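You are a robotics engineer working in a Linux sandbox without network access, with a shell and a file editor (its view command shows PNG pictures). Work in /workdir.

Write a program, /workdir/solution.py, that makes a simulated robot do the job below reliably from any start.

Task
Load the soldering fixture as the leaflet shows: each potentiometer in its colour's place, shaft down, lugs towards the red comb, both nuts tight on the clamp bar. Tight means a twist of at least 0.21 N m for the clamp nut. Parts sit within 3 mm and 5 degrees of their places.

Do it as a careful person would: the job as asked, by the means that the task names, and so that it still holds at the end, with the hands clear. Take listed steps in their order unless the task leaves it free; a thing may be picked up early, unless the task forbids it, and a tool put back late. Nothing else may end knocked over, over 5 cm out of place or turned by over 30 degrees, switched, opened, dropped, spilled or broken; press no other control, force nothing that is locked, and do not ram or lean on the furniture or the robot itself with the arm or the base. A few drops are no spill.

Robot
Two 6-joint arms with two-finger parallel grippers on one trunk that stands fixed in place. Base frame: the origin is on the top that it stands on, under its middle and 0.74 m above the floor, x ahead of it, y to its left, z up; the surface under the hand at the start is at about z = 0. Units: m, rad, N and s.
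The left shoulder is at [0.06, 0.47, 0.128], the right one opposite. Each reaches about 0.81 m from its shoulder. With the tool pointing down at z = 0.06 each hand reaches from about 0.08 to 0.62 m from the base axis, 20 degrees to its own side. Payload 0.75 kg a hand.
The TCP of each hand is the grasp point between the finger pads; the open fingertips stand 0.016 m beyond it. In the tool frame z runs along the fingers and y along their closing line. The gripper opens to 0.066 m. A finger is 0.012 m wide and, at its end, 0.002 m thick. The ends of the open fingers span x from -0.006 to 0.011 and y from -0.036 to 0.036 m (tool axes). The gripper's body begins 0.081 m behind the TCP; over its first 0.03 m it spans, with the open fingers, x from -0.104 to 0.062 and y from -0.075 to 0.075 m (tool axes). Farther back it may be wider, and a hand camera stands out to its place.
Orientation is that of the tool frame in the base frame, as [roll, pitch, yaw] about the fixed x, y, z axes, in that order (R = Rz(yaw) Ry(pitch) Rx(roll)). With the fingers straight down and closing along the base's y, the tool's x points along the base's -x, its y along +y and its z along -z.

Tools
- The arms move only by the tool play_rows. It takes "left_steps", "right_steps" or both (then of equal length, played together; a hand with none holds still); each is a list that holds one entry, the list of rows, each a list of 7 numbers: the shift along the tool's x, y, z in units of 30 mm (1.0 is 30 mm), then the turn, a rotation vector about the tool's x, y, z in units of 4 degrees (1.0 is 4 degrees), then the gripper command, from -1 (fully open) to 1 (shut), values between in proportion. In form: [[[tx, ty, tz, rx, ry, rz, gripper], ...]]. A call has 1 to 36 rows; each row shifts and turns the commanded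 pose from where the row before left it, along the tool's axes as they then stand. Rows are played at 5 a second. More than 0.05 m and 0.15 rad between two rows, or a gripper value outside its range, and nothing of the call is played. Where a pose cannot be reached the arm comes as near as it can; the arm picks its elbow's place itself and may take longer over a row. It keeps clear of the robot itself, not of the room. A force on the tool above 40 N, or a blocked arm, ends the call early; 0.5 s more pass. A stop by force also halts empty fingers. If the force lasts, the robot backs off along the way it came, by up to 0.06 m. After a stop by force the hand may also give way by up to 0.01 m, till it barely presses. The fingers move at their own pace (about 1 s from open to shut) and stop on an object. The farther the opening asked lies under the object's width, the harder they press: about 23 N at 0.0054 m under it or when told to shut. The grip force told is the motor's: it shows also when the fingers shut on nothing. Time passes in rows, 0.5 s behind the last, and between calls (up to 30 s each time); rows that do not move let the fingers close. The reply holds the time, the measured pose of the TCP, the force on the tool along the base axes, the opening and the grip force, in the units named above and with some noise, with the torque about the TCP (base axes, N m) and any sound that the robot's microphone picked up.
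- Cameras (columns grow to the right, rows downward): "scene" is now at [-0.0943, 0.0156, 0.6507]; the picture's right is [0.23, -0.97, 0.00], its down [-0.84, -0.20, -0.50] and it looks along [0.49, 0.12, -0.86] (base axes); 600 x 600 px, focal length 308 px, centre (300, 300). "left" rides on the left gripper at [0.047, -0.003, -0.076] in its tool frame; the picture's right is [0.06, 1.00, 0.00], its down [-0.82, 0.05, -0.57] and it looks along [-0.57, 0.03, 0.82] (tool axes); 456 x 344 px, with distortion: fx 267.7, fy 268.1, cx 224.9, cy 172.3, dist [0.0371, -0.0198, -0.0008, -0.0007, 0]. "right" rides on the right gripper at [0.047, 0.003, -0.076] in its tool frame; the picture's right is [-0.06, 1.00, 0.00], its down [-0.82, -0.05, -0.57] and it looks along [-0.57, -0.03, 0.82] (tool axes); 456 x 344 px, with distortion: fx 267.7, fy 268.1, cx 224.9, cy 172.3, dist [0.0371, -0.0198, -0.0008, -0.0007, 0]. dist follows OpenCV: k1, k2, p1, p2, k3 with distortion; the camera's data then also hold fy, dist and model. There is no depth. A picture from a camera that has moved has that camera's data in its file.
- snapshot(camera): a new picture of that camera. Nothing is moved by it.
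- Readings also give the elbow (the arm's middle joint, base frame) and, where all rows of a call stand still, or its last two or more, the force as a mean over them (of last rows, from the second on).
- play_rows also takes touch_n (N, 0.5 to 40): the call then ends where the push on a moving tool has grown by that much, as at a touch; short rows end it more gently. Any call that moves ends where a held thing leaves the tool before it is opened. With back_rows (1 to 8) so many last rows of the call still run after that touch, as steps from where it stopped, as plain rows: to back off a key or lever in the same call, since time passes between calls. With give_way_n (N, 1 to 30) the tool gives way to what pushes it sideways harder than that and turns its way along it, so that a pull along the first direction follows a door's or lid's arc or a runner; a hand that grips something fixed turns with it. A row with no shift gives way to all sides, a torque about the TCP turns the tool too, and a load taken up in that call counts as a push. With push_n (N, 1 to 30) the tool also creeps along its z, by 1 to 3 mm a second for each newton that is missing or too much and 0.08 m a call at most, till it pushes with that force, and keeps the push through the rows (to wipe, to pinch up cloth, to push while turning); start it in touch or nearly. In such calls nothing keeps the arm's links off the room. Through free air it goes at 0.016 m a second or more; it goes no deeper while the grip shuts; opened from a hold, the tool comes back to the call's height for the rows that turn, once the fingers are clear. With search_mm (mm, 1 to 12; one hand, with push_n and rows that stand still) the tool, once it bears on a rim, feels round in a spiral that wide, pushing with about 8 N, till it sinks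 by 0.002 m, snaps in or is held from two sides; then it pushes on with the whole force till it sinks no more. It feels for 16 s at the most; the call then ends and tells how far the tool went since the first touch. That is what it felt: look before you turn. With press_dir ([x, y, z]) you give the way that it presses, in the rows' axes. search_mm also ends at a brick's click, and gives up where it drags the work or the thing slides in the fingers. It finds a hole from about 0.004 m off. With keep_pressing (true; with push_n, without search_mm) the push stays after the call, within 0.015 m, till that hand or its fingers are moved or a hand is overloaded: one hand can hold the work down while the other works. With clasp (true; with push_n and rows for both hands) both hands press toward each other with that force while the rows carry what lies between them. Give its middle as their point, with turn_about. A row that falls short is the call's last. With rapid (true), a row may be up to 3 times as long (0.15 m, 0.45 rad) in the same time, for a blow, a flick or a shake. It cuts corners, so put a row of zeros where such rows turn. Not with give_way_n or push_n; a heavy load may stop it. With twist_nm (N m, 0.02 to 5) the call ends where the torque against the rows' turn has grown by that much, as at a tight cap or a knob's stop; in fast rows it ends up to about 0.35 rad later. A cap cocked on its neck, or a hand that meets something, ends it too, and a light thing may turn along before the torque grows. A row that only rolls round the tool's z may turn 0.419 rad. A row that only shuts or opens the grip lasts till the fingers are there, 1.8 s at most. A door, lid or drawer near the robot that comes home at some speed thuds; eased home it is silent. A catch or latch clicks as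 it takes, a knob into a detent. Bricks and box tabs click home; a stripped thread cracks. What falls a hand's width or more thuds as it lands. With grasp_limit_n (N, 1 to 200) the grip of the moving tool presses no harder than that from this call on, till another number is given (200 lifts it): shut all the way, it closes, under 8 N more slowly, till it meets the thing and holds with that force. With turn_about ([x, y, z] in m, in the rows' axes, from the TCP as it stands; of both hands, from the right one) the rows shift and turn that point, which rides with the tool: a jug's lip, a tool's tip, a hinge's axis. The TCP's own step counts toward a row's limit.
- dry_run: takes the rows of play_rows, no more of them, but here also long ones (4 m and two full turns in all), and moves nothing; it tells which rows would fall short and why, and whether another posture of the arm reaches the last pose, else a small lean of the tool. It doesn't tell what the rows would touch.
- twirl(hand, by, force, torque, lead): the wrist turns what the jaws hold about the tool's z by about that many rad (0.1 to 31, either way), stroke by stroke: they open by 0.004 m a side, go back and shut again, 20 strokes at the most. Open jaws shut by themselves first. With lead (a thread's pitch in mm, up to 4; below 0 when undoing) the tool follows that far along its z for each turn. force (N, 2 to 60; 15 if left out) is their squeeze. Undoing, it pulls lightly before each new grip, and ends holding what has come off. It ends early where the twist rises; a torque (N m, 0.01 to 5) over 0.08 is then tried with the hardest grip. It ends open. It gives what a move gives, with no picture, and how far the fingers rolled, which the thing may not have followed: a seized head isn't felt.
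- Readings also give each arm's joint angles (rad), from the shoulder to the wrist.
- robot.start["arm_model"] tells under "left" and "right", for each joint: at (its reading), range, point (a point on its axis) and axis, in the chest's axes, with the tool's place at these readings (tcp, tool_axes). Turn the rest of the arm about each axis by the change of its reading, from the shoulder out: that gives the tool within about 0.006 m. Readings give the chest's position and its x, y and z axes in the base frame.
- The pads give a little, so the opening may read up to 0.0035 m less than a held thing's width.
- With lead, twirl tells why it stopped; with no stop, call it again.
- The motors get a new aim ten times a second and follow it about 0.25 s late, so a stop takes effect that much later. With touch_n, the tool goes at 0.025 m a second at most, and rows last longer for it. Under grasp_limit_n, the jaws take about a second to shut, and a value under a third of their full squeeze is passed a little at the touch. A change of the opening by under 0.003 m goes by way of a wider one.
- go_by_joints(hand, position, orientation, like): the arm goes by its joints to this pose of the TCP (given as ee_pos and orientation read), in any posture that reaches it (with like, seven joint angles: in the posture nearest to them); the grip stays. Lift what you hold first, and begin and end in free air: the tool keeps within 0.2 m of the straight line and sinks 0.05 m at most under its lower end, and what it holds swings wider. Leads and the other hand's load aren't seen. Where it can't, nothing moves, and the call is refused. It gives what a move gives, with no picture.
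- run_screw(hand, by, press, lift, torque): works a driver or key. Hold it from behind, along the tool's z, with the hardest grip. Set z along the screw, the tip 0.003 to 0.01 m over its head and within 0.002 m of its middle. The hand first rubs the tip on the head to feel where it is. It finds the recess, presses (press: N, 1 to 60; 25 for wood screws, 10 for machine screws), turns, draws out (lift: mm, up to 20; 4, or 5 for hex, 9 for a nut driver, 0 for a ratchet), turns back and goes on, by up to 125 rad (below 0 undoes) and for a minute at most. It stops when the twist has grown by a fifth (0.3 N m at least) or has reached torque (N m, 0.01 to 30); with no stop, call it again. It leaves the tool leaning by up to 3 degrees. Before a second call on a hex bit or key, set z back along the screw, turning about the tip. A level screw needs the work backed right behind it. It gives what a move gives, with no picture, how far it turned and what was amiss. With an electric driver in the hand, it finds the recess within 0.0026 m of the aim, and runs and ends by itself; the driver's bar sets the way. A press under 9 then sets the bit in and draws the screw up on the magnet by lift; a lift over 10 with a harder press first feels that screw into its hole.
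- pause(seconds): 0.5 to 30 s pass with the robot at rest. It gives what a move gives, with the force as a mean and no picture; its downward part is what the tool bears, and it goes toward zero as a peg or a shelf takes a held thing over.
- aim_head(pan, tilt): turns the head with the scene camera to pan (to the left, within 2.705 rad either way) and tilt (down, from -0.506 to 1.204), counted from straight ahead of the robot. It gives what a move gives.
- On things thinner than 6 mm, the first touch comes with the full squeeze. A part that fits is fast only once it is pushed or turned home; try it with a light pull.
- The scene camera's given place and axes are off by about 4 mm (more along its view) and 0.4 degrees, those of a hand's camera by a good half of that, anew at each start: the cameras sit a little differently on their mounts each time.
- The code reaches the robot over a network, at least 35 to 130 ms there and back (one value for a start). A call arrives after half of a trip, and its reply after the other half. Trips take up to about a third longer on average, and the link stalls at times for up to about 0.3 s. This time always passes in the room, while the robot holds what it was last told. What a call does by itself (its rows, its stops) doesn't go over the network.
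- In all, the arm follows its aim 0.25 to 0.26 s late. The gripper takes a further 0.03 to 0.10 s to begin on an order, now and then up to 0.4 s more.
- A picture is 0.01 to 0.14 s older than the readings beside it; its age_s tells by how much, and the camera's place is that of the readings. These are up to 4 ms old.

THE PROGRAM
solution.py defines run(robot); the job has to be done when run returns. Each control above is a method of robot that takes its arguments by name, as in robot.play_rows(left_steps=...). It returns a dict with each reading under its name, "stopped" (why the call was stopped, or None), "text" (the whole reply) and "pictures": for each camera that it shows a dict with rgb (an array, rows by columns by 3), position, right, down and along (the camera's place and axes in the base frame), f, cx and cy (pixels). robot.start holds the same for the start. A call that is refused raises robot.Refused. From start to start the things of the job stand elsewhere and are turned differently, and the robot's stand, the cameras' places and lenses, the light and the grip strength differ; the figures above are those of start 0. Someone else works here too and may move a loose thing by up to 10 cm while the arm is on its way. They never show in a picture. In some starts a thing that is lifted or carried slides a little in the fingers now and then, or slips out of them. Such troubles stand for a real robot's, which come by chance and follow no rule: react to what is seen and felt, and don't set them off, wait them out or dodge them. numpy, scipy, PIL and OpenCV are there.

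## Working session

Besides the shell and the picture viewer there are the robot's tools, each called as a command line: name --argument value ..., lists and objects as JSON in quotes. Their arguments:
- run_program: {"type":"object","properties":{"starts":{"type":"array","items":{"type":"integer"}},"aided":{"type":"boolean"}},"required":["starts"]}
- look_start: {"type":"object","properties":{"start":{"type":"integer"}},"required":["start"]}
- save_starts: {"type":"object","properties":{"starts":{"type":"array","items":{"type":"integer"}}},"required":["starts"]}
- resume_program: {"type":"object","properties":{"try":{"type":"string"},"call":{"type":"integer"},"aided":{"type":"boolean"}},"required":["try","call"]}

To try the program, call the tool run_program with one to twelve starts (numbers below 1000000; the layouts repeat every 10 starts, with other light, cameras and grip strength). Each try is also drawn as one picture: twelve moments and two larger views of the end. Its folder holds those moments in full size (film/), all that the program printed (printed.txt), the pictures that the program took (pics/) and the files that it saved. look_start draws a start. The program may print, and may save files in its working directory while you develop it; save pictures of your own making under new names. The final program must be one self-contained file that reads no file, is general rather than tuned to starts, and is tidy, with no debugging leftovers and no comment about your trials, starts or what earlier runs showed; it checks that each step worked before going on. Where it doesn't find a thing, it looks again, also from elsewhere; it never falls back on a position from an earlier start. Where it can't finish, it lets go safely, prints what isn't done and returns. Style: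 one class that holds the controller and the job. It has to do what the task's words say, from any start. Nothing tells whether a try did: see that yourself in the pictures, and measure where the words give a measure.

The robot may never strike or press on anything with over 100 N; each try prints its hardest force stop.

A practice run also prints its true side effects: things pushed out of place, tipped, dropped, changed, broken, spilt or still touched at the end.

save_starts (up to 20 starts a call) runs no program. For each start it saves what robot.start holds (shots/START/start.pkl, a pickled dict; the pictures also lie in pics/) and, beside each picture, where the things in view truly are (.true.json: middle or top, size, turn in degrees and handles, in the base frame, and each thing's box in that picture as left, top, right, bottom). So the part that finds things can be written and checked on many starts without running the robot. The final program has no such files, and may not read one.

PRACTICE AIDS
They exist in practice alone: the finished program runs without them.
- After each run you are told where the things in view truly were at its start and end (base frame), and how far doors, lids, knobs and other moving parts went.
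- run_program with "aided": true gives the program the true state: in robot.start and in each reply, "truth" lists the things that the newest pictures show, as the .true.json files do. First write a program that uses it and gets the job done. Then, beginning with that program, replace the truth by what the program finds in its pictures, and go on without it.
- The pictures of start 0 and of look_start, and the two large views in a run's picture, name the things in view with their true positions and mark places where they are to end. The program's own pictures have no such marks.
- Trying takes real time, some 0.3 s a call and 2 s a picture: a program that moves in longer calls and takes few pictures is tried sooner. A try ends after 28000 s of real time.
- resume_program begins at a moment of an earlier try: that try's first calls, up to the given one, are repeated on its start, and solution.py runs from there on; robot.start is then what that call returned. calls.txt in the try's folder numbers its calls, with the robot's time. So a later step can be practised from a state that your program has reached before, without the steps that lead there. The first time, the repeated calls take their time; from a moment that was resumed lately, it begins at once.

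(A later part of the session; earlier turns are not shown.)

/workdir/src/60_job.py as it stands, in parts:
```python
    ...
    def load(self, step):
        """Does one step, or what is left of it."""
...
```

```bash
cd /workdir && cat src/25_find.py src/40_look.py
```

```text
    # ------------------------------------------------------------------ finding things

    def on_bench(self, points, margin=0.0):
        x, y = apply(inverse(self.pose("plate")), points).T[:2] / MM
        return (BENCH_X[0] + margin < x) & (x < BENCH_X[1] - margin) & (BENCH_Y[0] + margin < y) & (y < BENCH_Y[1] - margin)

    def plan_view(self, view, height, skip):
        """The picture laid on a level plane in cells of 2 mm: colours, which cells show, and where they are."""
        x, y = np.meshgrid(np.arange(-0.12, 0.7, 2 * MM), np.arange(-0.42, 0.68, 2 * MM))
        cells = np.stack([x, y, np.full_like(x, height)], axis=-1)
        pixels = np.float32(self.pixels(view, apply(inverse(self.eye(view)), cells)))
        shown = cv2.remap(self.uncovered(view, skip), pixels, None, cv2.INTER_NEAREST) > 0
        if "plate" in self.things:
            shown &= self.on_bench(cells.reshape(-1, 3), -30).reshape(x.shape)
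        return cv2.remap(view.rgb, pixels, None, cv2.INTER_LINEAR), shown, cells

    def pattern(self, kind, rgb, table):
        """Spots on a block (x and y in mm, weight) and a field over the plan view on which they add up where it lies."""
        if kind == "nest":
            dark = tone_of(rgb, "dark")
            spots = [(x, 0, 1 / 14) for x in (-STUD_X, *PLACES_X[:-1], STUD_X)]
            spots += [(x + s * 8.8, -11.5, 1 / 45) for x in PLACES_X for s in ENDS]
            field = 5 * (cv2.GaussianBlur(dark, (0, 0), 0.8) - cv2.GaussianBlur(dark, (0, 0), 2.5))
            tinted = cv2.dilate(np.uint8(tone_of(rgb, "wood") > 0.7), np.ones((3, 3)))
            return np.array(spots), np.clip(field, -0.5, 1 - tinted)
        low, high = self.shapes[kind].boxes[0] / MM
        x, y = np.meshgrid(np.arange(low[0] - 13, high[0] + 14, 2), np.arange(low[1] - 13, high[1] + 14, 2))
        outside = np.maximum.reduce([low[0] - x, x - high[0], low[1] - y, y - high[1]])
        weights = (outside < 0) / np.sum(outside < 0) - (outside > 4) / np.sum(outside > 4)
        tone = {"plate": "dark", "rack": "wood", "comb": "red", "clamp": "orange"}[kind]
        field = 1.3 * (tone_of(rgb, tone) - tone_of(table, tone))
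        if kind == "clamp":
            field -= 2 * np.maximum(tone_of(rgb, "red") - 0.6, 0)
        if kind == "comb":
            field -= np.maximum(tone_of(rgb, "green") + 0.6, 0)
        return np.column_stack([x.ravel(), y.ravel(), weights.ravel()]), np.clip(field, 0, 1)

    def best_pattern(self, view, kind, yaws):
        """The score and level pose at which a block's pattern fits best."""
        height = self.shapes[kind].boxes[0, 1, 2] * (1 if kind == "nest" else 0.8)
        rgb, shown, cells = self.plan_view(view, height, [kind, *self.named("nut", *COLOURS)])
        spots, field = self.pattern(kind, rgb, np.median(rgb[shown], axis=0))
        field, best = np.float32(np.where(shown, field, 0 if kind == "nest" else 0.25)), (-np.inf, None)
        for yaw in yaws:
            kernel = np.zeros((221, 221), np.float32)
            column, row = (apply(spin(z=yaw), spots * (0.5, 0.5, 0))[:, :2] + 110).round().astype(int).T
            np.add.at(kernel, (row, column), spots[:, 2])
            scores = cv2.filter2D(field, -1, kernel, borderType=cv2.BORDER_CONSTANT)
            _, score, _, (column, row) = cv2.minMaxLoc(scores)
            if score > best[0]:
                best = (score, frame((*cells[row, column, :2], 0), (0, 0, yaw)))
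        return best

    def find_block(self, view, kind, former=0.0):
        """Looks for the plate, the rack or a bar anywhere in the picture and notes it if its outline fits there,
        and no worse than it did at its former place."""
        yaws = {"plate": np.arange(-130, -50, 2), "nest": np.arange(0, 360, 1.5)}.get(kind, np.arange(-90, 90, 2.5))
        (score, pose), before = self.best_pattern(view, kind, yaws * DEG), self.belief()
        self.put(kind, kind, pose, [4, 4, 0.05, 0.05, 0.05, 1.2])
        if score < 0.25 or self.fit([view], [kind], [kind]).get(kind, 0) < max(self.MATCH, former - 0.03):
            if former < self.MATCH:
                self.forget(kind)
            else:
                self.come_back(before)
        return kind in self.things

    def find_leaflet(self, view):
        """The leaflet leans behind the plate; its outline tells just where."""
        self.put("leaflet", "leaflet", self.pose("plate") @ frame((0, 0.175, 0), (-30 * DEG, 0, 0)), [14, 14, 2, 0.5, 0.3, 2])
        before = self.belief()
        seen = self.fit([view], ["leaflet"], ["leaflet"]).get("leaflet", 0) >= self.MATCH
        pose = self.pose("leaflet") @ shift(y=0 if seen else -0.015)
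        self.come_back(before)
        self.put("leaflet", "leaflet", pose, [0] * 6)

    def new_name(self, kind):
        self.count += 1
        return f"{kind} {self.count}"

    def colour_spots(self, view, colour):
        """Pixels of the patches of this colour that have a potentiometer's size and lie on the bench."""
        strength, eye, clear = tone_of(view.rgb, colour), self.eye(view), self.free_pixels(view)
        mask = cv2.morphologyEx(np.uint8(strength > 0.26), cv2.MORPH_CLOSE, np.ones((2, 2)))
        _, labels, stats, centres = cv2.connectedComponentsWithStats(mask)
        points = self.on_level(view, centres, 0.02)
        depth = apply(inverse(eye), points)[:, 2]
        sizes = stats[:, 4] / (0.016 * view.focal[0] / depth) ** 2
        for label in np.flatnonzero(sizes[1:] > 8) + 1:
            cv2.fillConvexPoly(clear, cv2.convexHull(cv2.findNonZero(np.uint8(labels == label))), 0)
        likely = (0.25 < sizes) & (sizes < 4.5) & (stats[:, 4] >= 5) & self.on_bench(points) & ((view.camera == "scene") | (depth < 0.45))
        likely &= ~self.hidden(eye[:3, 3], points, {view.camera, *self.things} - {"leaflet"})
        return [centres[k] for k in np.flatnonzero(likely) if strength[labels == k].max() > 0.38 and clear[labels == k].mean() > 0.8]

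    def pot_pixel(self, view, name):
        """Where a potentiometer's body should show, and its size there."""
        point = apply(inverse(self.eye(view)) @ self.pose(name), BODY)
        return self.pixels(view, point), 0.016 * view.focal[0] / max(point[2], 0.02)

    def offsets(self, view, name, spots):
        """How far from a potentiometer's body the rays through these pixels pass."""
        origin = self.eye(view)[:3, 3]
        rays = unit(self.on_level(view, spots, 0) - origin) if spots else np.zeros((0, 3))
        return np.linalg.norm(np.cross(rays, apply(self.pose(name), BODY) - origin), axis=1)

    def spot_pots(self, view):
        """Notes the potentiometers that are new in this picture and forgets the loose ones that have gone."""
        for colour in COLOURS:
            spots, vague = self.colour_spots(view, colour), self.unexamined()
            claimed = np.zeros(len(spots), bool)
            for name in sorted(self.named(colour), key=lambda name: (name in vague) + self.offsets(view, name, spots).min(initial=1)):
                offsets = self.offsets(view, name, spots)
                if name in vague and np.any(offsets + claimed < 0.038):
                    self.note_pot(name, colour, view, spots[np.argmin(offsets + claimed)])
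                elif (name in vague and np.any(offsets < 0.022)) or self.has_gone(view, name):
                    self.forget(name)
                    continue
                claimed |= self.offsets(view, name, spots) < 0.022
            while not claimed.all():
                self.note_pot(name := self.new_name(colour), colour, view, spots[claimed.argmin()])
                claimed |= self.offsets(view, name, spots) < 0.022

    def note_pot(self, name, colour, view, pixel):
        """Notes a potentiometer of which only the place in a picture is known."""
        self.put(name, colour, shift(*self.on_level(view, pixel, 0.02)[0, :2]), [6, 6, 6, 1, 1, 1])

    def has_gone(self, view, name):
        """Whether a loose potentiometer's place is in plain sight and shows nothing of its colour."""
        thing, (pixel, size) = self.things[name], self.pot_pixel(view, name)
        inside = np.all((pixel > 1.5 * size) & (pixel < np.subtract(view.rgb.shape[1::-1], 1.5 * size)))
        if thing.hand or thing.seated or size < 5 or not inside:
            return False
        free = cv2.getRectSubPix(np.float32(self.uncovered(view, [name, "plate"])), (int(1.5 * size) + 1,) * 2, tuple(pixel))
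        return free.min() > 0.5 and tone_of(cv2.getRectSubPix(view.rgb, (int(size),) * 2, tuple(pixel)), thing.kind).max() < 0.3

    def spot_nuts(self, view):
        """Notes the dark discs of a nut's size that are new in this picture."""
        rgb, shown, cells = self.plan_view(view, 0.011, self.named(*COLOURS))
        light = np.where(shown, rgb.max(axis=2), np.median(rgb[shown]))
        radius = np.hypot(*np.meshgrid(*[np.arange(-26, 27, 2)] * 2))
        inner, ring = radius < 12.5, np.abs(radius - 22) < 3.5
        score = cv2.filter2D(np.log(light + 8), -1, ring / ring.sum() - inner / inner.sum(), borderType=cv2.BORDER_REPLICATE)
        score = np.pad(score[13:-13, 13:-13], 13)
        while score.max() > 0.35:
            row, column = np.unravel_index(score.argmax(), score.shape)
            cv2.circle(score, (int(column), int(row)), 12, 0, -1)
            patch = light[row - 13:row + 14, column - 13:column + 14]
            if np.percentile(patch[inner], 88) < 0.68 * np.percentile(patch[ring], 30) and self.on_bench(cells[row, column]):
                name = self.new_name("nut")
                self.put(name, "nut", shift(*cells[row, column, :2]), [3, 3, 0.05, 0.05, 0.05, 0.05])
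                if self.fit([view], [name], [name]).get(name, 0) < self.MATCH:
                    self.forget(name)

    def pot_evidence(self, view, name):
        """For each pixel, how much it speaks for body, disc, lug board, shaft and lug."""
        rgb, size = view.rgb, self.pot_pixel(view, name)[1]
        coloured = np.clip(8 * (tone_of(rgb, self.things[name].kind) - 0.33), -2, 2)
        light = np.log(rgb.mean(axis=2) + 8)
        around = np.log(cv2.medianBlur(np.uint8(rgb.mean(axis=2).clip(0, 255)), 2 * int(size) + 1) + 8.0)
        brown = np.minimum.reduce([8 * tone_of(rgb, "wood") - 1.1, 20 * tone_of(rgb, "red"), (140 - rgb[..., 1]) / 15])
        tinted = np.ptp(rgb, axis=2) > 0.22 * rgb.max(axis=2)
        shaft = np.clip(8 * cv2.GaussianBlur(np.abs(light - around), (0, 0), size / 25) - 0.5, -0.5, 0.5)
        lug = np.clip(14 * (light - cv2.GaussianBlur(light, (0, 0), size / 9)) - 0.4, -0.8, 1.5)
        disc = np.clip(3 * (light - np.log(70)), -1.5, 0.6) - np.maximum(coloured, 0)
        board = np.clip(brown, -1.5, 2) * self.uncovered(view, ["plate", "nest", *self.named(*COLOURS)])
        fields = np.stack([coloured, disc, board, np.where(tinted, -0.5, shaft), np.where(coloured > 0, -1, lug)])
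        return np.pad(fields * self.free_pixels(view), ((0, 0), (1, 1), (1, 1)))

    def pot_scores(self, view, evidence, poses):
        """The evidence that a potentiometer's visible surface gathers at each of these poses."""
        eye, surface = self.eye(view), self.surface
        turns, centres = poses[:, :3, :3], poses[:, :3] @ np.r_[BODY, 1]
        origin = np.einsum("hji,hj->hi", turns, eye[:3, 3] - centres)
        sight = origin[:, None] - surface.points
        facing = np.maximum(np.einsum("hpi,pi->hp", unit(sight), surface.normals), 0)
        half = np.array([7.7, 7.7, 5.7]) * MM
        low, high = (-half - surface.points) / (sight + 1e-9), (half - surface.points) / (sight + 1e-9)
        enter, leave = np.minimum(low, high).max(axis=2), np.maximum(low, high).min(axis=2)
        points = (surface.points @ turns.transpose(0, 2, 1) + centres[:, None] - eye[:3, 3]) @ eye[:3, :3]
        column, row = np.clip(self.pixels(view, points).round() + 1, 0, np.subtract(evidence.shape[:0:-1], 1)).astype(int).T
        weights = facing * ((enter > leave) | (leave < 0)) * surface.areas / points[..., 2] ** 2
        return np.sum(weights * evidence[surface.looks, row.T, column.T], axis=1) * view.focal[0] ** 2

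    def pot_judge(self, views, name):
        """A function that tells how well each of some poses of a potentiometer explains these pictures."""
        seen = [(view, self.pot_evidence(view, name), self.pot_pixel(view, name)[1]) for view in views]
        return lambda poses: sum(self.pot_scores(view, evidence, poses) / size ** 2 for view, evidence, size in seen)

    def best_twin(self, name, judge):
        """The best of the poses that give a potentiometer's body its present outline, and by how much it is better."""
        twins = np.array([self.pose(name) @ shift(*BODY) @ spin(y=flip * np.pi) @ spin(z=quarter * np.pi / 2) @ shift(*-BODY)
                          for flip in range(2) for quarter in range(4)])
        scores = judge(twins)
        return twins[scores.argmax()], scores.max() - scores[0]

    def lowest(self, kind, pose):
        return apply(pose, self.shapes[kind].cloud)[:, 2].min()

    def pot_guesses(self, view, name, pixel, judge):
        """Poses for a potentiometer whose body shows at a pixel, one from each way to rest, the best first."""
        colour, ray = self.things[name].kind, unit(self.on_level(view, pixel, 0)[0] - self.eye(view)[:3, 3])
        found = []
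        for rest in pot_rests():
            height = -self.lowest(colour, rest @ shift(*-BODY))
            poses = np.array([frame(self.on_level(view, pixel, height + up * MM)[0], (0, 0, yaw * DEG)) @ rest
                              for up in (0, 12, 24, 34) for yaw in range(0, 360, 10)])
            for width in (1, 0.8, 0.6, 0.45, 0.3):
                poses = np.repeat(poses[np.argsort(-judge(poses @ shift(*-BODY)))[:8]], 12, axis=0)
                noise = self.random.normal(size=(len(poses), 7)) * width * (np.arange(len(poses)) % 12 > 0)[:, None]
                poses[:, :3, :3] = Rotation.from_rotvec(noise[:, :3] * 7 * DEG).as_matrix() @ poses[:, :3, :3]
                poses[:, :3, 3] += noise[:, 3:6] * 0.8 * MM + noise[:, 6:] * ray * 4 * MM
            scores = judge(poses := poses @ shift(*-BODY))
            found.append((scores.max(), poses[scores.argmax()]))
        return [pose for _, pose in sorted(found, key=lambda pair: -pair[0])]

    def fit_pot(self, views, name, guess, spread):
        """Fits a potentiometer's outline from a guess whose spread is given about its body, in the room's axes."""
        self.put(name, self.things[name].kind, guess, [0] * 6)
        self.loosen(name, in_units(spread), inverse(guess) @ shift(*apply(guess, BODY)))
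        return self.fit(views, [name], [name]).get(name, 0)

    def identify(self, views, name):
        """Finds how a potentiometer stands or lies, from close pictures. True if a pose fits them."""
        view, colour = views[-1], self.things[name].kind
        offsets = self.offsets(view, name, spots := self.colour_spots(view, colour))
        if offsets.min(initial=1) > 0.026:
            return False
        judge, free = self.pot_judge(views, name), [2.5, 2.5, 2.5, 6, 6, 6]
        before, options = self.belief(), []
        for guess in self.pot_guesses(view, name, spots[offsets.argmin()], judge)[:3]:
            match = self.fit_pot(views, name, guess, free)
            twin, _ = self.best_twin(name, judge)
            options.append((judge(twin[None])[0] + match, twin))
            self.come_back(before)
        match = self.fit_pot(views, name, max(options, key=lambda option: option[0])[1], free)
        if self.bring_to_rest(views, name, match) < self.MATCH:
            return False
        self.things[name].examined = True
        self.spot_pots(view)
        return True

    def bring_to_rest(self, views, name, match):
        """Fits a potentiometer anew as resting on the table, squarely if it may be, unless that matches clearly worse."""
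        pose, before = self.pose(name), self.belief()
        centre, up = apply(pose, BODY), max(np.vstack([pose[:3, :3].T, -pose[:3, :3].T]), key=lambda axis: axis[2])
        square = shift(*centre) @ frame(turn=unit(np.cross(up, (0, 0, 1))) * np.arccos(min(up[2], 1))) @ shift(*-centre) @ pose
        for rest, tilt, most in ((square, 0.3, 20), (pose, 2, 90)):
            gap = self.lowest(self.things[name].kind, rest)
            if up[2] > np.cos(most * DEG) and gap < 4 * MM:
                if (resting := self.fit_pot(views, name, shift(z=-gap) @ rest, [1.5, 1.5, 0.3, tilt, tilt, 2])) > match - 0.08:
                    return resting
                self.come_back(before)
        return match

    # ------------------------------------------------------------------ looking

    def view(self, camera):
        return self.make_view(camera, self.robot.snapshot(camera=camera)["pictures"][camera])

    def look(self, views, name=None):
        """Fits everything known to these pictures, with a wider search for one thing."""
        names = [each for each in self.things if each not in ("leaflet", *self.unexamined())]
        large = [each for each in self.named("plate", "rack", *BARS) if each != name and not self.things[each].hand]
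        match = self.fit(views, names, large, [name] if name else [])
        if name in match and self.things[name].kind in COLOURS and self.best_twin(name, self.pot_judge(views, name))[1] > 0.25:
            match[name] = 0
        return match

    def face(self, hand, point, span, headings=range(0, 360, 30), leans=(0, 15, -15, 30, -30, 45), skip=(), anew=False):
        """Brings a hand's camera to see a point from a distance, in the open part of its picture; `anew`: from another side."""
        mount, options, room = self.mount(hand), [], self.room(hand)
        sight = mount[:3, 3] + span * np.array([-np.sin(17 * DEG), 0, np.cos(17 * DEG)])
        side = unit((self.tool(hand) @ mount)[:3, 3] - point)
        for heading, lean, farther in product(headings, leans, (0, 0.035, 0.08)):
            pose = tool_down(point, heading * DEG, lean * DEG) @ shift(*-sight * (1 + farther / span))
            if (q := self.reach(hand, pose)) is not None:
                change = np.arccos(min(side @ unit((pose @ mount)[:3, 3] - point), 1))
                cost = self.rows_between(hand, self.arms[hand].q, q) + abs(lean - leans[0]) / 2 + farther / 0.003
                cost += 200 * self.hidden((pose @ mount)[:3, 3], np.array([point]), [hand, *skip])[0]
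                options.append((cost + 2 * anew * max(32 - change / DEG, 0) + 5 * self.whim(pose), q, pose))
        for _, q, pose in sorted(options, key=lambda option: option[0]):
            if np.all(self.gaps(hand, q, room, FULL_OPENING) > (0.012, 0.02, 0.05)):
                return self.travel(hand, pose, FULL_OPENING)
        raise RuntimeError(f"the {hand} camera has no clear view")

    def calibrate(self, hand):
        """Looks at the bench in several postures, so that the arm's errors become known."""
        plate = self.pose("plate")
        if hand == "left":
            plans = [((-170, -25), 0.3, 0, 0), ((-160, -25), 0.22, -90, 15), ((-160, -25), 0.19, 60, -15), ((150, -25), 0.2, -60, 20)]
        else:
            plans = [((230, -50), 0.3, 60, 0), ((170, -30), 0.22, 90, 20), ((270, -60), 0.2, 0, -10), ((250, -90), 0.2, 160, 0)]
        self.park(self.other(hand))
        good = 0
        for place, span, heading, lean in plans:
            self.face(hand, apply(plate, np.array([*place, 30]) * MM), span, [heading + turn for turn in (0, 30, -30, 60, -60)],
                      [lean + more for more in (0, 15, -15, 30)], self.named(*COLOURS, "nut"))
            view = self.view(hand)
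            large = self.named("plate", "rack", *BARS)
            good += max(self.fit([view], large + self.named("nut"), large).values(), default=0) > 0.7
        if good < 2:
            raise RuntimeError(f"the {hand} camera's pictures do not fit the bench")

    def survey(self):
        """Looks over the bench from the head: notes the parts that are new or have moved, forgets those gone."""
        view = self.view("scene")
        match = self.look([view])
        for kind in reversed(BARS):
            if kind not in self.things or not self.things[kind].seated:
                self.find_block(view, kind, match.get(kind, 0))
        for name in self.named("nut"):
            if not self.things[name].seated and match.get(name, 0) < 0.7:
                self.forget(name)
        step = self.open_step()
        if step and step.kind == "nut" and not step.part:
            self.start_nut(self.new_name("nut"), step)
            if self.fit([view], [step.part]).get(step.part, 0) < 0.7:
                self.drop_nut(step)
        self.spot_pots(view)
        self.spot_nuts(view)

    def seek(self, kind):
        """Looks for a missing part from the head, then with the hands' cameras all over the bench."""
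        self.park_both()
        self.survey()
        for x, y in ((0, -40), (-170, 60), (-300, 0), (-170, -150), (0, -200), (40, 110), (200, -180), (220, 60), (350, -100)):
            if self.loose(kind):
                return
            hand = "left" if x < 100 else "right"
            self.park(self.other(hand))
            try:
                self.face(hand, apply(self.pose("plate"), (x * MM, y * MM, 0.02)), 0.27, skip=list(self.things))
            except RuntimeError as trouble:
                print("trouble:", trouble)
                continue
            view = self.view(hand)
            self.look([view])
            if kind in BARS:
                self.find_block(view, kind)
            self.spot_pots(view)
            self.spot_nuts(view)
        if not self.loose(kind):
            raise RuntimeError(f"no loose {kind} part is in sight")

    def examine(self, name):
        """Finds how a potentiometer stands, from two sides close by."""
        hand = "left" if self.radius("left", self.pose(name)) < 0.62 else "right"
        self.park(self.other(hand))
        self.things[name].examined, views = False, []
        while name in self.things and len(views) < 2:
            for view in views:
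                self.keep(view)
            self.face(hand, apply(self.pose(name), BODY), 0.145, skip=self.named(*COLOURS), anew=bool(views))
            views.append(self.view(hand))
            self.look(views[-1:])
            self.spot_pots(views[-1])
        if name not in self.things or not self.identify(views, name):
            if name in self.things:
                self.forget(name)
            raise RuntimeError("a potentiometer was not where it had been seen")
```

```bash
cd /workdir && ls runs | tail -30 | tr '\n' ' '; for s in 31 32 35 40; do echo == $s; grep -h "STROKE\|CATCH" runs/026_start$s/printed.txt | cut -c1-330; done; for r in runs/027* runs/028*; do echo == $r; cat $r/printed.txt $r/out.txt 2>/dev/null | grep -h "FINE\|TRUTH" | cut -c1-360; done
```

```text
024_start11 024_start12 024_start13 024_start14 024_start15 024_start17 024_start19 024_start20 025_start21 025_start22 025_start23 025_start24 025_start25 025_start26 025_start27 025_start28 025_start29 025_start30 026_start31 026_start32 026_start33 026_start34 026_start35 026_start36 026_start37 026_start38 026_start39 026_start40 027_start31 028_start31 == 31
[483 786s] CATCH True
[541 887s] CATCH True
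[611 983s] STROKE False 0.03/26.9 0.05/26.9 0.09/26.9 0.01/26.9 0.04/26.9 0.06/26.9 0.04/26.9 0.01/26.9 0.02/26.9 0.04/26.9 0.04/26.9 0.03/26.9 0.04/26.9 0.03/26.9 0.03/26.9 0.05/26.9 0.02/26.9 0.05/26.9 0.05/26.9 0.04/26.9 0.07/26.9 0.07/26.9
[642 1013s] STROKE True 0.03/26.9 0.02/26.9 0.05/26.9 0.06/26.9 0.06/26.9 0.02/26.9 0.01/26.9 0.03/26.9 -0.01/26.9 0.05/26.9 0.03/26.9 0.01/26.9 0.03/26.9 0.04/26.9 0.05/26.9 0.08/26.9 0.05/26.9 0.10/26.9 0.22/26.9 0.27/26.9 0.39/26.9 0.43/27.2
[673 1047s] STROKE False 0.12/28.8 0.16/28.8 0.14/28.8 0.15/28.5 0.16/28.5 0.15/28.5 0.12/26.9 0.16/26.9 0.17/26.9 0.19/26.9 0.22/26.9 0.19/26.9 0.18/26.9 0.22/26.9 0.23/26.9 0.25/26.9 0.25/26.9 0.30/26.9 0.28/26.9 0.31/26.9 0.31/26.9 0.33/26.9
[689 1065s] STROKE True 0.31/26.9 0.32/26.9 0.36/26.9 0.36/26.9 0.36/26.9 0.39/26.9 0.36/26.9 0.39/26.9 0.36/26.9 0.44/26.9
[699 1079s] STROKE True 0.44/28.2
== 32
[509 943s] CATCH True
[591 1089s] CATCH True
[660 1187s] STROKE False 0.04/26.9 0.03/26.9 0.05/26.9 0.04/26.9 0.06/26.9 0.05/26.9 0.03/26.9 0.02/26.9 0.05/26.9 0.06/26.9 0.05/26.9 0.03/26.9 0.03/26.9 0.04/26.9 0.06/26.9 0.07/26.9 0.08/26.9 0.06/26.9 0.02/26.9 0.02/26.9 0.06/26.9 0.04/26.9
[689 1214s] STROKE True 0.01/26.9 0.04/26.9 0.04/26.9 0.07/26.9 0.07/26.9 0.05/26.9 0.11/26.9 0.05/26.9 0.04/26.9 0.06/26.9 0.04/26.9 0.04/26.9 0.04/26.9 0.07/26.9 0.06/26.9 0.13/26.9 0.25/26.9 0.27/26.9 0.39/26.9 0.44/27.3
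[721 1248s] STROKE True 0.13/28.7 0.14/28.7 0.10/28.7 0.15/28.7 0.17/28.7 0.12/28.7 0.15/28.7 0.21/28.7 0.14/28.7 0.20/28.7 0.22/28.7 0.26/28.7 0.21/28.7 0.26/28.7 0.20/28.7 0.22/28.7 0.27/28.7 0.29/29.0 0.26/29.0 0.26/29.0 0.28/29.0 0.33/29.0
[733 1264s] STROKE True 0.21/26.9 0.58/27.6
== 35
[584 1014s] CATCH True
[651 1132s] CATCH True
[722 1231s] STROKE False 0.04/28.6 0.04/28.6 0.03/28.6 0.05/28.6 0.02/28.6 0.02/28.6 0.04/28.6 0.06/28.6 0.00/28.6 0.01/28.6 0.05/28.6 0.05/28.6 0.05/28.6 0.03/28.6 0.05/28.6 0.05/28.6 0.07/28.6 0.02/28.6 0.04/28.6 0.05/28.6 0.03/28.6 0.03/28.6
[741 1250s] STROKE True 0.05/27.7 0.01/27.7 0.06/27.7 0.04/27.7 0.06/27.4 0.05/27.2 0.08/27.2 0.04/27.2 0.05/27.2 0.07/26.9 0.15/26.9 0.22/26.9 0.32/26.9 0.44/26.9
[772 1282s] STROKE False 0.02/28.3 0.02/28.3 0.03/28.3 0.09/28.3 0.09/28.3 0.07/28.3 0.03/28.3 0.09/28.3 0.14/28.3 0.04/28.3 0.14/28.3 0.06/28.3 0.10/28.3 0.06/28.3 0.12/28.3 0.09/28.3 0.09/28.3 0.09/28.3 0.11/28.0 0.13/28.0 0.11/28.0 0.11/28.0
[794 1305s] STROKE True 0.15/27.2 0.13/27.2 0.11/27.2 0.10/27.2 0.11/27.2 0.08/27.2 0.06/27.2 0.12/27.2 0.13/27.2 0.12/27.2 0.17/27.2 0.12/27.2 0.14/27.2 0.17/27.2 0.14/27.2 0.48/28.3
[804 1319s] STROKE True 0.40/28.8
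== 40
[432 754s] CATCH True
[492 858s] CATCH True
[563 959s] STROKE False 0.04/26.7 0.04/26.7 0.02/26.8 0.05/26.8 0.03/26.8 -0.01/26.8 0.07/26.8 0.06/26.8 0.05/26.8 0.03/26.7 0.06/26.7 0.04/26.7 0.04/26.7 0.05/26.7 0.03/26.7 0.06/26.7 0.04/26.8 0.03/26.8 0.04/26.8 0.05/26.8 0.05/26.8 0.00/26.8
[583 979s] STROKE True 0.03/27.1 0.03/27.1 0.05/27.1 0.05/27.0 0.05/27.0 0.05/27.0 0.07/27.0 0.02/27.0 0.02/27.0 0.08/27.0 0.12/26.9 0.26/26.9 0.34/26.8 0.44/26.8
[616 1011s] STROKE False 0.09/28.3 0.05/27.4 0.03/27.4 0.08/27.3 0.04/27.3 0.10/27.2 0.10/27.2 0.06/27.2 0.06/27.2 0.07/27.1 0.06/27.1 0.09/27.1 0.10/27.0 0.11/27.0 0.10/27.0 0.09/27.0 0.07/26.9 0.08/26.9 0.10/26.9 0.10/26.9 0.12/26.8 0.11/26.8
[641 1036s] STROKE True 0.12/27.6 0.13/27.6 0.10/27.5 0.14/26.9 0.08/26.9 0.12/26.9 0.11/26.9 0.18/26.9 0.11/26.8 0.12/26.8 0.13/26.8 0.12/26.8 0.13/26.8 0.12/26.8 0.14/26.8 0.14/26.8 0.49/26.9
[651 1049s] STROKE True 0.54/28.3
== runs/027_start31
[466 754s] TRUTH run down {('clamp nut', (0.375, 0.018, 0.008), -26.0, 0, (0.0, 0.015)), ('clamp bar', (0.225, -0.207, 0.007), -19.0, 0, (0.0, 0.014)), ('clamp nut', (0.298, 0.322, 0.069), -23.0, 0, (0.061, 0.076))}
[495 784s] FINE the left nut 0.02/28.8 0.06/28.8 0.05/28.8 0.03/28.8 0.06/28.8 0.00/28.8 0.06/28.8 0.01/28.8 0.04/28.8 -0.01/28.8 0.02/28.8 0.06/28.8 -0.02/28.8 0.02/28.8 0.01/28.8 0.06/28.8 0.05/28.8 0.04/28.8 0.03/28.8 0.05/28.8 0.04/28.8 0.03/28.8
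[498 785s] TRUTH stroke {('clamp nut', (0.375, 0.018, 0.008), -26.0, 0, (0.0, 0.015)), ('clamp bar', (0.225, -0.207, 0.007), -19.0, 0, (0.0, 0.014)), ('clamp nut', (0.298, 0.322, 0.068), 61.0, 0, (0.06, 0.075))}
[521 808s] FINE the left nut 0.01/29.1 0.01/29.1 0.04/29.1 0.05/29.1 0.05/29.1 0.05/29.1 0.07/29.1 0.05/29.1 0.05/29.1 0.04/29.1 0.04/29.1 0.06/29.1 0.02/29.1 0.12/29.1 0.27/29.1 0.15/28.5 0.31/26.9 0.46/27.2
[524 810s] TRUTH stroke {('clamp nut', (0.298, 0.322, 0.067), -136.0, 0, (0.06, 0.075)), ('clamp nut', (0.375, 0.018, 0.008), -26.0, 0, (0.0, 0.015)), ('clamp bar', (0.225, -0.207, 0.007), -19.0, 0, (0.0, 0.014))}
== runs/028_start31
[585 0s] TRUTH begin {('clamp nut', (0.298, 0.038, 0.068), -127.0, 0, (0.061, 0.076)), ('clamp nut', (0.298, 0.322, 0.069), -22.0, 0, (0.061, 0.076)), ('clamp bar', (0.298, 0.18, 0.053), -90.0, 0, (0.046, 0.06))}
[619 1008s] TRUTH undone {('clamp nut', (0.298, 0.038, 0.068), -127.0, 0, (0.061, 0.076)), ('clamp nut', (0.298, 0.322, 0.072), 37.0, 0, (0.064, 0.079)), ('clamp bar', (0.298, 0.18, 0.053), -90.0, 0, (0.046, 0.06))}
[648 1046s] FINE the right nut 0.00/26.9 0.05/26.9 0.06/26.9 0.06/26.9 0.05/26.9 0.04/26.9 0.06/26.9 0.04/26.9 0.05/26.9 0.04/26.9 0.02/26.9 0.08/26.9 0.03/26.9 0.02/26.9 0.03/26.9 0.05/26.9 0.04/26.9 0.02/26.9 0.06/26.9 0.04/26.9 0.05/26.9 0.05/26.9
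[651 1046s] TRUTH stroke {('clamp nut', (0.298, 0.038, 0.068), -43.0, 0, (0.06, 0.075)), ('clamp nut', (0.298, 0.322, 0.072), 37.0, 0, (0.064, 0.079)), ('clamp bar', (0.298, 0.18, 0.053), -90.0, 0, (0.046, 0.06))}
[680 1074s] FINE the right nut -0.01/27.2 0.02/27.2 0.02/27.2 0.03/27.2 0.04/27.2 0.02/27.2 0.02/27.2 0.04/27.2 0.02/27.2 0.03/27.2 0.07/27.2 0.04/26.9 0.05/26.9 0.03/26.9 0.04/26.9 0.06/26.9 0.05/26.9 0.06/26.9 0.16/26.9 0.20/26.9 0.31/26.9 0.40/26.9
[683 1075s] TRUTH stroke {('clamp nut', (0.298, 0.322, 0.072), 37.0, 0, (0.064, 0.079)), ('clamp bar', (0.298, 0.18, 0.055), -90.0, 1, (0.045, 0.065)), ('clamp nut', (0.298, 0.038, 0.067), 50.0, 0, (0.059, 0.075))}
[688 1084s] FINE the right nut 0.48/27.2
[691 1085s] TRUTH stroke {('clamp nut', (0.298, 0.322, 0.072), 37.0, 0, (0.064, 0.079)), ('clamp nut', (0.298, 0.038, 0.067), 46.0, 0, (0.059, 0.075)), ('clamp bar', (0.298, 0.18, 0.055), -90.0, 1, (0.045, 0.065))}
[721 1119s] FINE the left nut 0.09/26.9 0.12/26.9 0.14/26.9 0.11/26.9 0.12/26.9 0.15/26.9 0.10/26.9 0.11/26.9 0.13/26.9 0.09/26.9 0.10/26.9 0.11/26.9 0.11/26.9 0.10/26.9 0.09/26.9 0.11/26.9 0.10/26.9 0.15/26.9 0.16/26.9 0.12/26.9 0.13/26.9 0.13/26.9
[724 1120s] TRUTH stroke {('clamp nut', (0.298, 0.038, 0.067), 46.0, 0, (0.059, 0.075)), ('clamp bar', (0.299, 0.18, 0.055), -90.0, 1, (0.045, 0.064)), ('clamp nut', (0.298, 0.322, 0.071), 121.0, 0, (0.064, 0.079))}
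[751 1147s] FINE the left nut 0.16/26.9 0.16/26.9 0.13/26.9 0.17/26.9 0.15/26.9 0.17/26.9 0.16/26.9 0.16/26.9 0.20/26.9 0.15/26.9 0.17/26.9 0.19/26.9 0.12/26.9 0.14/26.9 0.14/26.9 0.12/26.9 0.15/26.9 0.18/26.9 0.14/26.9 0.21/26.9 0.23/26.9 0.21/26.9
[754 1148s] TRUTH stroke {('clamp nut', (0.298, 0.322, 0.07), -149.0, 0, (0.063, 0.078)), ('clamp bar', (0.299, 0.18, 0.054), -90.0, 1, (0.045, 0.063)), ('clamp nut', (0.298, 0.038, 0.067), 46.0, 0, (0.059, 0.075))}
[782 1176s] FINE the left nut 0.19/26.9 0.17/26.9 0.21/26.9 0.19/26.9 0.16/26.9 0.19/26.9 0.23/26.9 0.20/26.9 0.20/26.9 0.20/26.9 0.19/26.9 0.17/26.9 0.19/26.9 0.21/26.9 0.17/26.9 0.18/26.9 0.22/26.9 0.26/26.9 0.16/26.9 0.23/26.9 0.19/26.9 0.23/26.9
[785 1178s] TRUTH stroke {('clamp nut', (0.298, 0.038, 0.067), 46.0, 0, (0.059, 0.075)), ('clamp bar', (0.299, 0.18, 0.054), -90.0, 1, (0.046, 0.062)), ('clamp nut', (0.298, 0.322, 0.07), -59.0, 0, (0.062, 0.077))}
[812 1203s] FINE the left nut 0.23/26.9 0.14/26.9 0.13/26.9 0.12/26.9 0.11/26.9 0.20/26.9 0.14/26.9 0.16/26.9 0.13/26.9 0.16/26.9 0.14/26.9 0.11/26.9 0.12/26.9 0.11/26.9 0.15/26.9 0.12/26.9 0.13/26.9 0.15/26.9 0.19/26.9 0.18/26.9 0.14/26.9 0.16/26.9
[815 1204s] TRUTH stroke {('clamp nut', (0.298, 0.038, 0.067), 46.0, 0, (0.06, 0.075)), ('clamp bar', (0.299, 0.18, 0.054), -90.0, 0, (0.046, 0.062)), ('clamp nut', (0.298, 0.322, 0.069), 30.0, 0, (0.061, 0.076))}
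[842 1230s] FINE the left nut 0.18/26.9 0.18/26.9 0.17/26.9 0.14/26.9 0.19/26.9 0.18/26.9 0.17/26.9 0.17/26.9 0.17/26.9 0.18/26.9 0.20/26.9 0.18/26.9 0.15/26.9 0.19/26.9 0.18/26.9 0.20/26.9 0.18/26.9 0.21/26.9 0.22/26.9 0.21/26.9 0.24/26.9 0.23/26.9
[845 1232s] TRUTH stroke {('clamp nut', (0.298, 0.038, 0.067), 46.0, 0, (0.06, 0.075)), ('clamp nut', (0.298, 0.322, 0.068), 120.0, 0, (0.061, 0.076)), ('clamp bar', (0.299, 0.18, 0.053), -90.0, 0, (0.046, 0.061))}
[873 1260s] FINE the left nut 0.26/26.9 0.21/26.9 0.22/26.9 0.26/26.9 0.21/26.9 0.22/26.9 0.24/26.9 0.22/26.9 0.25/26.9 0.22/26.9 0.26/26.9 0.22/26.9 0.21/26.9 0.26/26.9 0.23/26.9 0.25/26.9 0.22/26.9 0.30/26.9 0.29/26.9 0.27/26.9 0.36/26.9 0.49/28.2
[876 1261s] TRUTH stroke {('clamp nut', (0.298, 0.038, 0.067), 46.0, 0, (0.06, 0.075)), ('clamp bar', (0.299, 0.18, 0.053), -90.0, 0, (0.046, 0.06)), ('clamp nut', (0.298, 0.322, 0.067), -135.0, 0, (0.06, 0.075))}
```

```bash
cd /workdir && cat > prof.py <<'EOF'
import sys,pickle,numpy as np
def profile(run):
    start,log=pickle.load(open(f'runs/{run}/log.pkl','rb'));prev=None;tot={};seq=[]
    for n,k,r in log:
        if 'left_joint angles' not in r: continue
        q=-r['left_joint angles'][6];p=np.array(r['left_ee_pos']);o=r['left_opening']
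        if prev is not None and n=='play_rows' and 'left_steps' in k:
            rows=np.array(k['left_steps'][0])
            if np.all(rows[:,6]>0.99) and .022<o<.031 and np.abs(rows[:,:3]).max()<1e-3 and np.abs(rows[:,5]).max()>0.5 and p[2]<0.11:
                side='L' if p[1]>0.15 else 'R';tot[side]=tot.get(side,0)+q-prev
                seq.append((side,tot[side],q-prev,r['left_wrist_torque'][2],o*1e3,p[2]*1e3,r['left_wrist_force'][2]))
        prev=q
    return seq
if __name__=='__main__':
  for run in sys.argv[1:]:
    seq=profile(run);print(run)
    for i,s in enumerate(seq):
        last=i==len(seq)-1 or seq[i+1][0]!=s[0]
        if last and abs(s[2])<1:
            j=i
            while j>i-6 and seq[j-1][0]==s[0]: j-=1
            print('  ',s[0],' | '.join('%.2f d%.2f T%.2f o%.1f'%x[1:5] for x in seq[j:i+1]))
EOF
python prof.py 026_start31 026_start32 026_start33 026_start34 026_start35 026_start36 026_start40 027_start31 028_start31; ls runs/026_start31 | grep -v "^f[0-9]\|^cp_"
```

```text
026_start31
   R 38.39 d0.22 T0.08 o26.9 | 38.60 d0.22 T0.05 o26.9 | 38.82 d0.22 T0.10 o26.9 | 39.04 d0.22 T0.22 o26.9 | 39.25 d0.21 T0.27 o26.9 | 39.47 d0.21 T0.39 o26.9 | 39.68 d0.21 T0.43 o27.2
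   L 35.16 d0.22 T0.36 o26.9 | 35.38 d0.22 T0.36 o26.9 | 35.59 d0.21 T0.39 o26.9 | 35.82 d0.22 T0.36 o26.9 | 36.04 d0.22 T0.39 o26.9 | 36.26 d0.22 T0.36 o26.9 | 36.48 d0.22 T0.44 o26.9
   R 39.86 d0.18 T0.44 o28.2
026_start32
   R 37.95 d0.22 T0.07 o26.9 | 38.17 d0.22 T0.06 o26.9 | 38.39 d0.21 T0.13 o26.9 | 38.60 d0.21 T0.25 o26.9 | 38.81 d0.21 T0.27 o26.9 | 39.03 d0.22 T0.39 o26.9 | 39.25 d0.22 T0.44 o27.3
   L 33.10 d0.22 T0.22 o28.7 | 33.32 d0.22 T0.27 o28.7 | 33.54 d0.22 T0.29 o29.0 | 33.76 d0.22 T0.26 o29.0 | 33.98 d0.22 T0.26 o29.0 | 34.20 d0.22 T0.28 o29.0 | 34.42 d0.22 T0.33 o29.0
   R 39.45 d0.20 T0.21 o26.9 | 39.64 d0.18 T0.58 o27.6
026_start33
   R 37.94 d0.22 T0.08 o26.9 | 38.17 d0.22 T0.05 o26.9 | 38.38 d0.22 T0.08 o26.9 | 38.60 d0.22 T0.15 o26.9 | 38.81 d0.21 T0.27 o26.9 | 39.03 d0.22 T0.35 o26.9 | 39.24 d0.21 T0.44 o26.9
   L 35.08 d0.22 T0.35 o27.1 | 35.30 d0.22 T0.36 o27.1 | 35.52 d0.22 T0.35 o27.1 | 35.74 d0.22 T0.39 o27.1 | 35.96 d0.22 T0.41 o27.1 | 36.18 d0.22 T0.40 o27.1 | 36.39 d0.22 T0.46 o27.1
   R 39.43 d0.20 T0.27 o26.9 | 39.64 d0.21 T0.38 o26.9 | 39.88 d0.24 T-0.01 o23.8 | 40.09 d0.21 T0.16 o27.5 | 40.28 d0.19 T0.49 o26.9
026_start34
   R 38.06 d0.22 T0.08 o27.8 | 38.28 d0.22 T0.05 o27.8 | 38.50 d0.22 T0.11 o27.8 | 38.72 d0.22 T0.13 o27.8 | 38.93 d0.21 T0.23 o27.8 | 39.14 d0.21 T0.34 o27.8 | 39.36 d0.22 T0.46 o27.8
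   L 34.50 d0.19 T0.32 o28.2 | 34.71 d0.21 T0.35 o28.2 | 34.94 d0.23 T0.35 o28.2 | 35.15 d0.21 T0.38 o28.2 | 35.37 d0.22 T0.38 o28.2 | 35.59 d0.22 T0.41 o28.2 | 35.81 d0.22 T0.43 o28.2
   R 39.55 d0.20 T0.21 o28.8 | 39.78 d0.22 T0.16 o27.2 | 39.97 d0.20 T0.53 o27.8
026_start35
   R 36.58 d0.22 T0.04 o27.2 | 36.80 d0.22 T0.05 o27.2 | 37.02 d0.22 T0.07 o26.9 | 37.24 d0.21 T0.15 o26.9 | 37.45 d0.21 T0.22 o26.9 | 37.66 d0.21 T0.32 o26.9 | 37.88 d0.21 T0.44 o26.9
   L 36.52 d0.22 T0.12 o27.2 | 36.74 d0.22 T0.17 o27.2 | 36.96 d0.22 T0.12 o27.2 | 37.17 d0.22 T0.14 o27.2 | 37.39 d0.22 T0.17 o27.2 | 37.62 d0.23 T0.14 o27.2 | 37.81 d0.19 T0.48 o28.3
   R 38.06 d0.18 T0.40 o28.8
026_start36
   R 39.23 d0.22 T0.06 o26.9 | 39.45 d0.22 T0.14 o26.9 | 39.66 d0.21 T0.13 o26.9 | 39.87 d0.20 T0.20 o26.9 | 40.08 d0.21 T0.25 o26.9 | 40.29 d0.21 T0.38 o26.9 | 40.50 d0.22 T0.50 o26.9
   L 34.53 d0.19 T0.37 o27.7 | 34.75 d0.21 T0.36 o27.7 | 34.97 d0.22 T0.34 o27.7 | 35.18 d0.21 T0.40 o27.7 | 35.40 d0.22 T0.36 o27.7 | 35.62 d0.22 T0.41 o27.7 | 35.84 d0.22 T0.40 o28.1
   R 40.68 d0.17 T0.54 o28.1
026_start40
   R 36.62 d0.22 T0.02 o27.0 | 36.84 d0.22 T0.02 o27.0 | 37.06 d0.22 T0.08 o27.0 | 37.28 d0.22 T0.12 o26.9 | 37.49 d0.21 T0.26 o26.9 | 37.70 d0.22 T0.34 o26.8 | 37.92 d0.21 T0.44 o26.8
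   L 36.76 d0.22 T0.13 o26.8 | 36.98 d0.21 T0.12 o26.8 | 37.20 d0.23 T0.13 o26.8 | 37.42 d0.22 T0.12 o26.8 | 37.64 d0.22 T0.14 o26.8 | 37.87 d0.22 T0.14 o26.8 | 38.06 d0.19 T0.49 o26.9
   R 38.09 d0.18 T0.54 o28.3
027_start31
   L 36.95 d0.22 T0.06 o29.1 | 37.17 d0.22 T0.02 o29.1 | 37.39 d0.22 T0.12 o29.1 | 37.60 d0.21 T0.27 o29.1 | 37.82 d0.23 T0.15 o28.5 | 38.04 d0.21 T0.31 o26.9 | 38.25 d0.21 T0.46 o27.2
028_start31
   R 8.57 d0.22 T0.05 o26.9 | 8.79 d0.22 T0.06 o26.9 | 9.00 d0.22 T0.16 o26.9 | 9.22 d0.21 T0.20 o26.9 | 9.43 d0.22 T0.31 o26.9 | 9.64 d0.21 T0.40 o26.9 | 9.83 d0.18 T0.48 o27.2
   L 9.18 d0.17 T0.47 o28.8 | 9.42 d0.24 T0.21 o27.5 | 9.64 d0.23 T0.19 o27.2 | 9.84 d0.20 T0.46 o27.8 | 10.08 d0.24 T0.35 o26.6 | 10.28 d0.21 T0.45 o25.3 | 10.50 d0.22 T0.49 o22.7
calls.txt
film
film.png
log.pkl
pics
printed.txt
solution.py
```

```bash
cd /workdir && cat > prof2.py <<'EOF'
from prof import *
import json,glob
rows=[]
for run in sorted(glob.glob('runs/02[2-6]_start*'),key=lambda r:(r[-1],r)):
    run=run[5:]
    try: seq=profile(run)
    except Exception as e: continue
    R=[s for s in seq if s[0]=='R' and abs(s[2])<1];L=[s for s in seq if s[0]=='L' and abs(s[2])<1]
    if not R or not L: continue
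    T=np.array([s[3] for s in R]);c=np.array([s[1] for s in R]);i=np.argmax(T>.25)
    r25=np.interp(.25,T[i-1:i+1],c[i-1:i+1]) if i else np.nan
    TL=np.array([s[3] for s in L]);cl=np.array([s[1] for s in L])
    first={s:[x for x in seq if x[0]==s][0] for s in 'LR'}
    print(run,'R@.25 %.2f'%r25,'first L %.2f z%.1f R %.2f z%.1f'%(first['L'][2],first['L'][5],first['R'][2],first['R'][5]),'L from %.1f'%cl[0],' '.join('%.2f'%np.median(TL[j:j+5]) for j in range(0,len(TL)-1,5)),'end %.2f %.2f'%(cl[-1],TL[-1]))
EOF
python prof2.py; for i in 0 1 2 3 4 5 6 7 8 9; do python - <<EOF
import json,glob
for f in glob.glob('/workdir/shots/$i/pics/*scene*.true.json')[:1]:
    d=json.load(open(f)); d=d if isinstance(d,list) else d.get('things',d)
    print($i,[(t['name'],t.get('centre'),t.get('yaw'),t.get('size')) for t in d if 'nut' in t['name'] and 'clamp' in t['name'] or 'plate' in t['name'] or 'clamp bar' in t['name']])
EOF
done
```

```text
025_start30 R@.25 37.72 first L 4.21 z86.3 R 5.16 z85.9 L from 29.4 0.07 0.05 0.08 0.12 0.12 0.10 0.14 0.17 end 37.90 0.52
026_start40 R@.25 37.47 first L 4.75 z84.7 R 5.17 z86.4 L from 29.8 0.05 0.07 0.10 0.09 0.12 0.12 0.12 0.14 end 38.06 0.49
026_start31 R@.25 39.17 first L 4.68 z86.0 R 5.20 z85.7 L from 29.7 0.15 0.16 0.22 0.28 0.32 0.36 0.40 end 36.48 0.44
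025_start22 R@.25 38.74 first L 4.78 z83.8 R 5.23 z85.8 L from 29.9 0.17 0.24 0.25 0.34 0.39 end 35.12 0.43
026_start32 R@.25 38.60 first L 4.79 z84.2 R 5.22 z83.4 L from 29.8 0.14 0.15 0.22 0.26 0.31 end 34.42 0.33
026_start33 R@.25 38.78 first L 4.81 z85.8 R 5.22 z88.6 L from 29.8 0.14 0.14 0.22 0.28 0.31 0.39 end 36.39 0.46
025_start24 R@.25 40.48 first L 4.65 z85.9 R 5.08 z85.4 L from 29.7 0.11 0.18 0.20 0.27 0.32 end 34.36 0.34
026_start34 R@.25 38.97 first L 4.67 z87.4 R 5.09 z87.6 L from 29.7 0.15 0.16 0.24 0.28 0.32 0.40 end 35.81 0.43
025_start25 R@.25 37.34 first L 4.65 z87.7 R 5.11 z91.3 L from 29.8 0.05 0.05 0.07 0.05 0.09 0.09 0.12 0.18 end 38.13 0.50
026_start35 R@.25 37.51 first L 4.66 z88.6 R 5.11 z89.5 L from 29.7 0.03 0.07 0.10 0.09 0.11 0.10 0.13 0.17 end 37.81 0.48
022_start6 R@.25 39.34 first L 4.68 z87.9 R 5.14 z87.0 L from 29.7 0.12 0.17 0.22 0.26 0.33 0.39 end 35.63 0.45
025_start26 R@.25 39.26 first L 4.66 z88.4 R 5.12 z85.2 L from 29.7 0.12 0.18 0.23 0.30 0.34 0.40 end 35.85 0.46
026_start36 R@.25 40.08 first L 4.67 z87.4 R 5.13 z85.5 L from 29.7 0.15 0.19 0.26 0.30 0.35 0.40 end 35.84 0.40
026_start37 R@.25 39.30 first L 4.54 z86.2 R 5.03 z86.5 L from 29.7 0.17 0.17 0.23 0.28 0.30 0.35 end 35.78 0.43
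022_start8 R@.25 38.84 first L 4.75 z87.5 R 5.17 z86.8 L from 29.8 0.13 0.17 0.24 0.29 0.32 0.37 end 36.17 0.43
025_start28 R@.25 39.70 first L 4.74 z85.1 R 5.16 z83.9 L from 29.8 0.14 0.17 0.23 0.25 0.33 0.35 0.41 end 37.05 0.45
025_start29 R@.25 39.19 first L 4.66 z85.3 R 5.12 z86.1 L from 29.8 0.12 0.18 0.21 0.29 0.32 0.41 end 35.87 0.44
026_start39 R@.25 38.81 first L 4.69 z87.2 R 5.12 z86.9 L from 29.8 0.16 0.17 0.24 0.29 0.30 end 34.37 0.31
0 [('clamp bar', [0.225, -0.197, 0.007], 13.0, [0.306, 0.014, 0.014]), ('clamp nut', [0.138, 0.082, 0.008], 68.0, [0.03, 0.03, 0.015]), ('clamp nut', [0.377, 0.122, 0.008], 94.0, [0.03, 0.03, 0.015])]
1 [('clamp bar', [0.252, -0.11, 0.007], 0.0, [0.306, 0.014, 0.014]), ('clamp nut', [0.375, 0.018, 0.008], -26.0, [0.03, 0.03, 0.015]), ('clamp nut', [0.364, 0.128, 0.008], 135.0, [0.03, 0.03, 0.015])]
2 [('clamp bar', [0.349, -0.182, 0.007], -5.0, [0.306, 0.014, 0.014]), ('clamp nut', [0.327, -0.067, 0.008], -106.0, [0.03, 0.03, 0.015]), ('clamp nut', [0.395, 0.019, 0.008], -21.0, [0.03, 0.03, 0.015])]
3 [('clamp bar', [0.132, -0.176, 0.007], -3.0, [0.306, 0.014, 0.014]), ('clamp nut', [0.419, 0.29, 0.008], 19.0, [0.03, 0.03, 0.015]), ('clamp nut', [0.399, -0.055, 0.008], 60.0, [0.03, 0.03, 0.015])]
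4 [('clamp bar', [0.272, -0.066, 0.007], 2.0, [0.306, 0.014, 0.014]), ('clamp nut', [0.423, 0.097, 0.008], 33.0, [0.03, 0.03, 0.015]), ('clamp nut', [0.17, 0.2, 0.008], -111.0, [0.03, 0.03, 0.015])]
5 [('clamp bar', [0.33, -0.146, 0.007], -180.0, [0.306, 0.014, 0.014]), ('clamp nut', [0.168, 0.129, 0.008], -9.0, [0.03, 0.03, 0.015]), ('clamp nut', [0.471, 0.062, 0.008], -13.0, [0.03, 0.03, 0.015])]
6 [('clamp bar', [0.323, -0.139, 0.007], 2.0, [0.306, 0.014, 0.014]), ('clamp nut', [0.433, 0.094, 0.008], -96.0, [0.03, 0.03, 0.015]), ('clamp nut', [0.198, 0.16, 0.008], 136.0, [0.03, 0.03, 0.015])]
7 [('clamp bar', [0.36, -0.114, 0.007], -2.0, [0.306, 0.014, 0.014]), ('clamp nut', [0.15, 0.171, 0.008], 57.0, [0.03, 0.03, 0.015]), ('clamp nut', [0.365, -0.223, 0.008], 153.0, [0.03, 0.03, 0.015])]
8 [('clamp bar', [0.293, -0.173, 0.007], 4.0, [0.306, 0.014, 0.014]), ('clamp nut', [0.156, 0.296, 0.008], 12.0, [0.03, 0.03, 0.015]), ('clamp nut', [0.159, 0.001, 0.008], 83.0, [0.03, 0.03, 0.015])]
9 [('clamp bar', [0.244, -0.18, 0.007], -8.0, [0.306, 0.014, 0.014]), ('clamp nut', [0.455, 0.322, 0.008], -88.0, [0.03, 0.03, 0.015]), ('clamp nut', [0.472, 0.104, 0.008], -176.0, [0.03, 0.03, 0.015])]
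```

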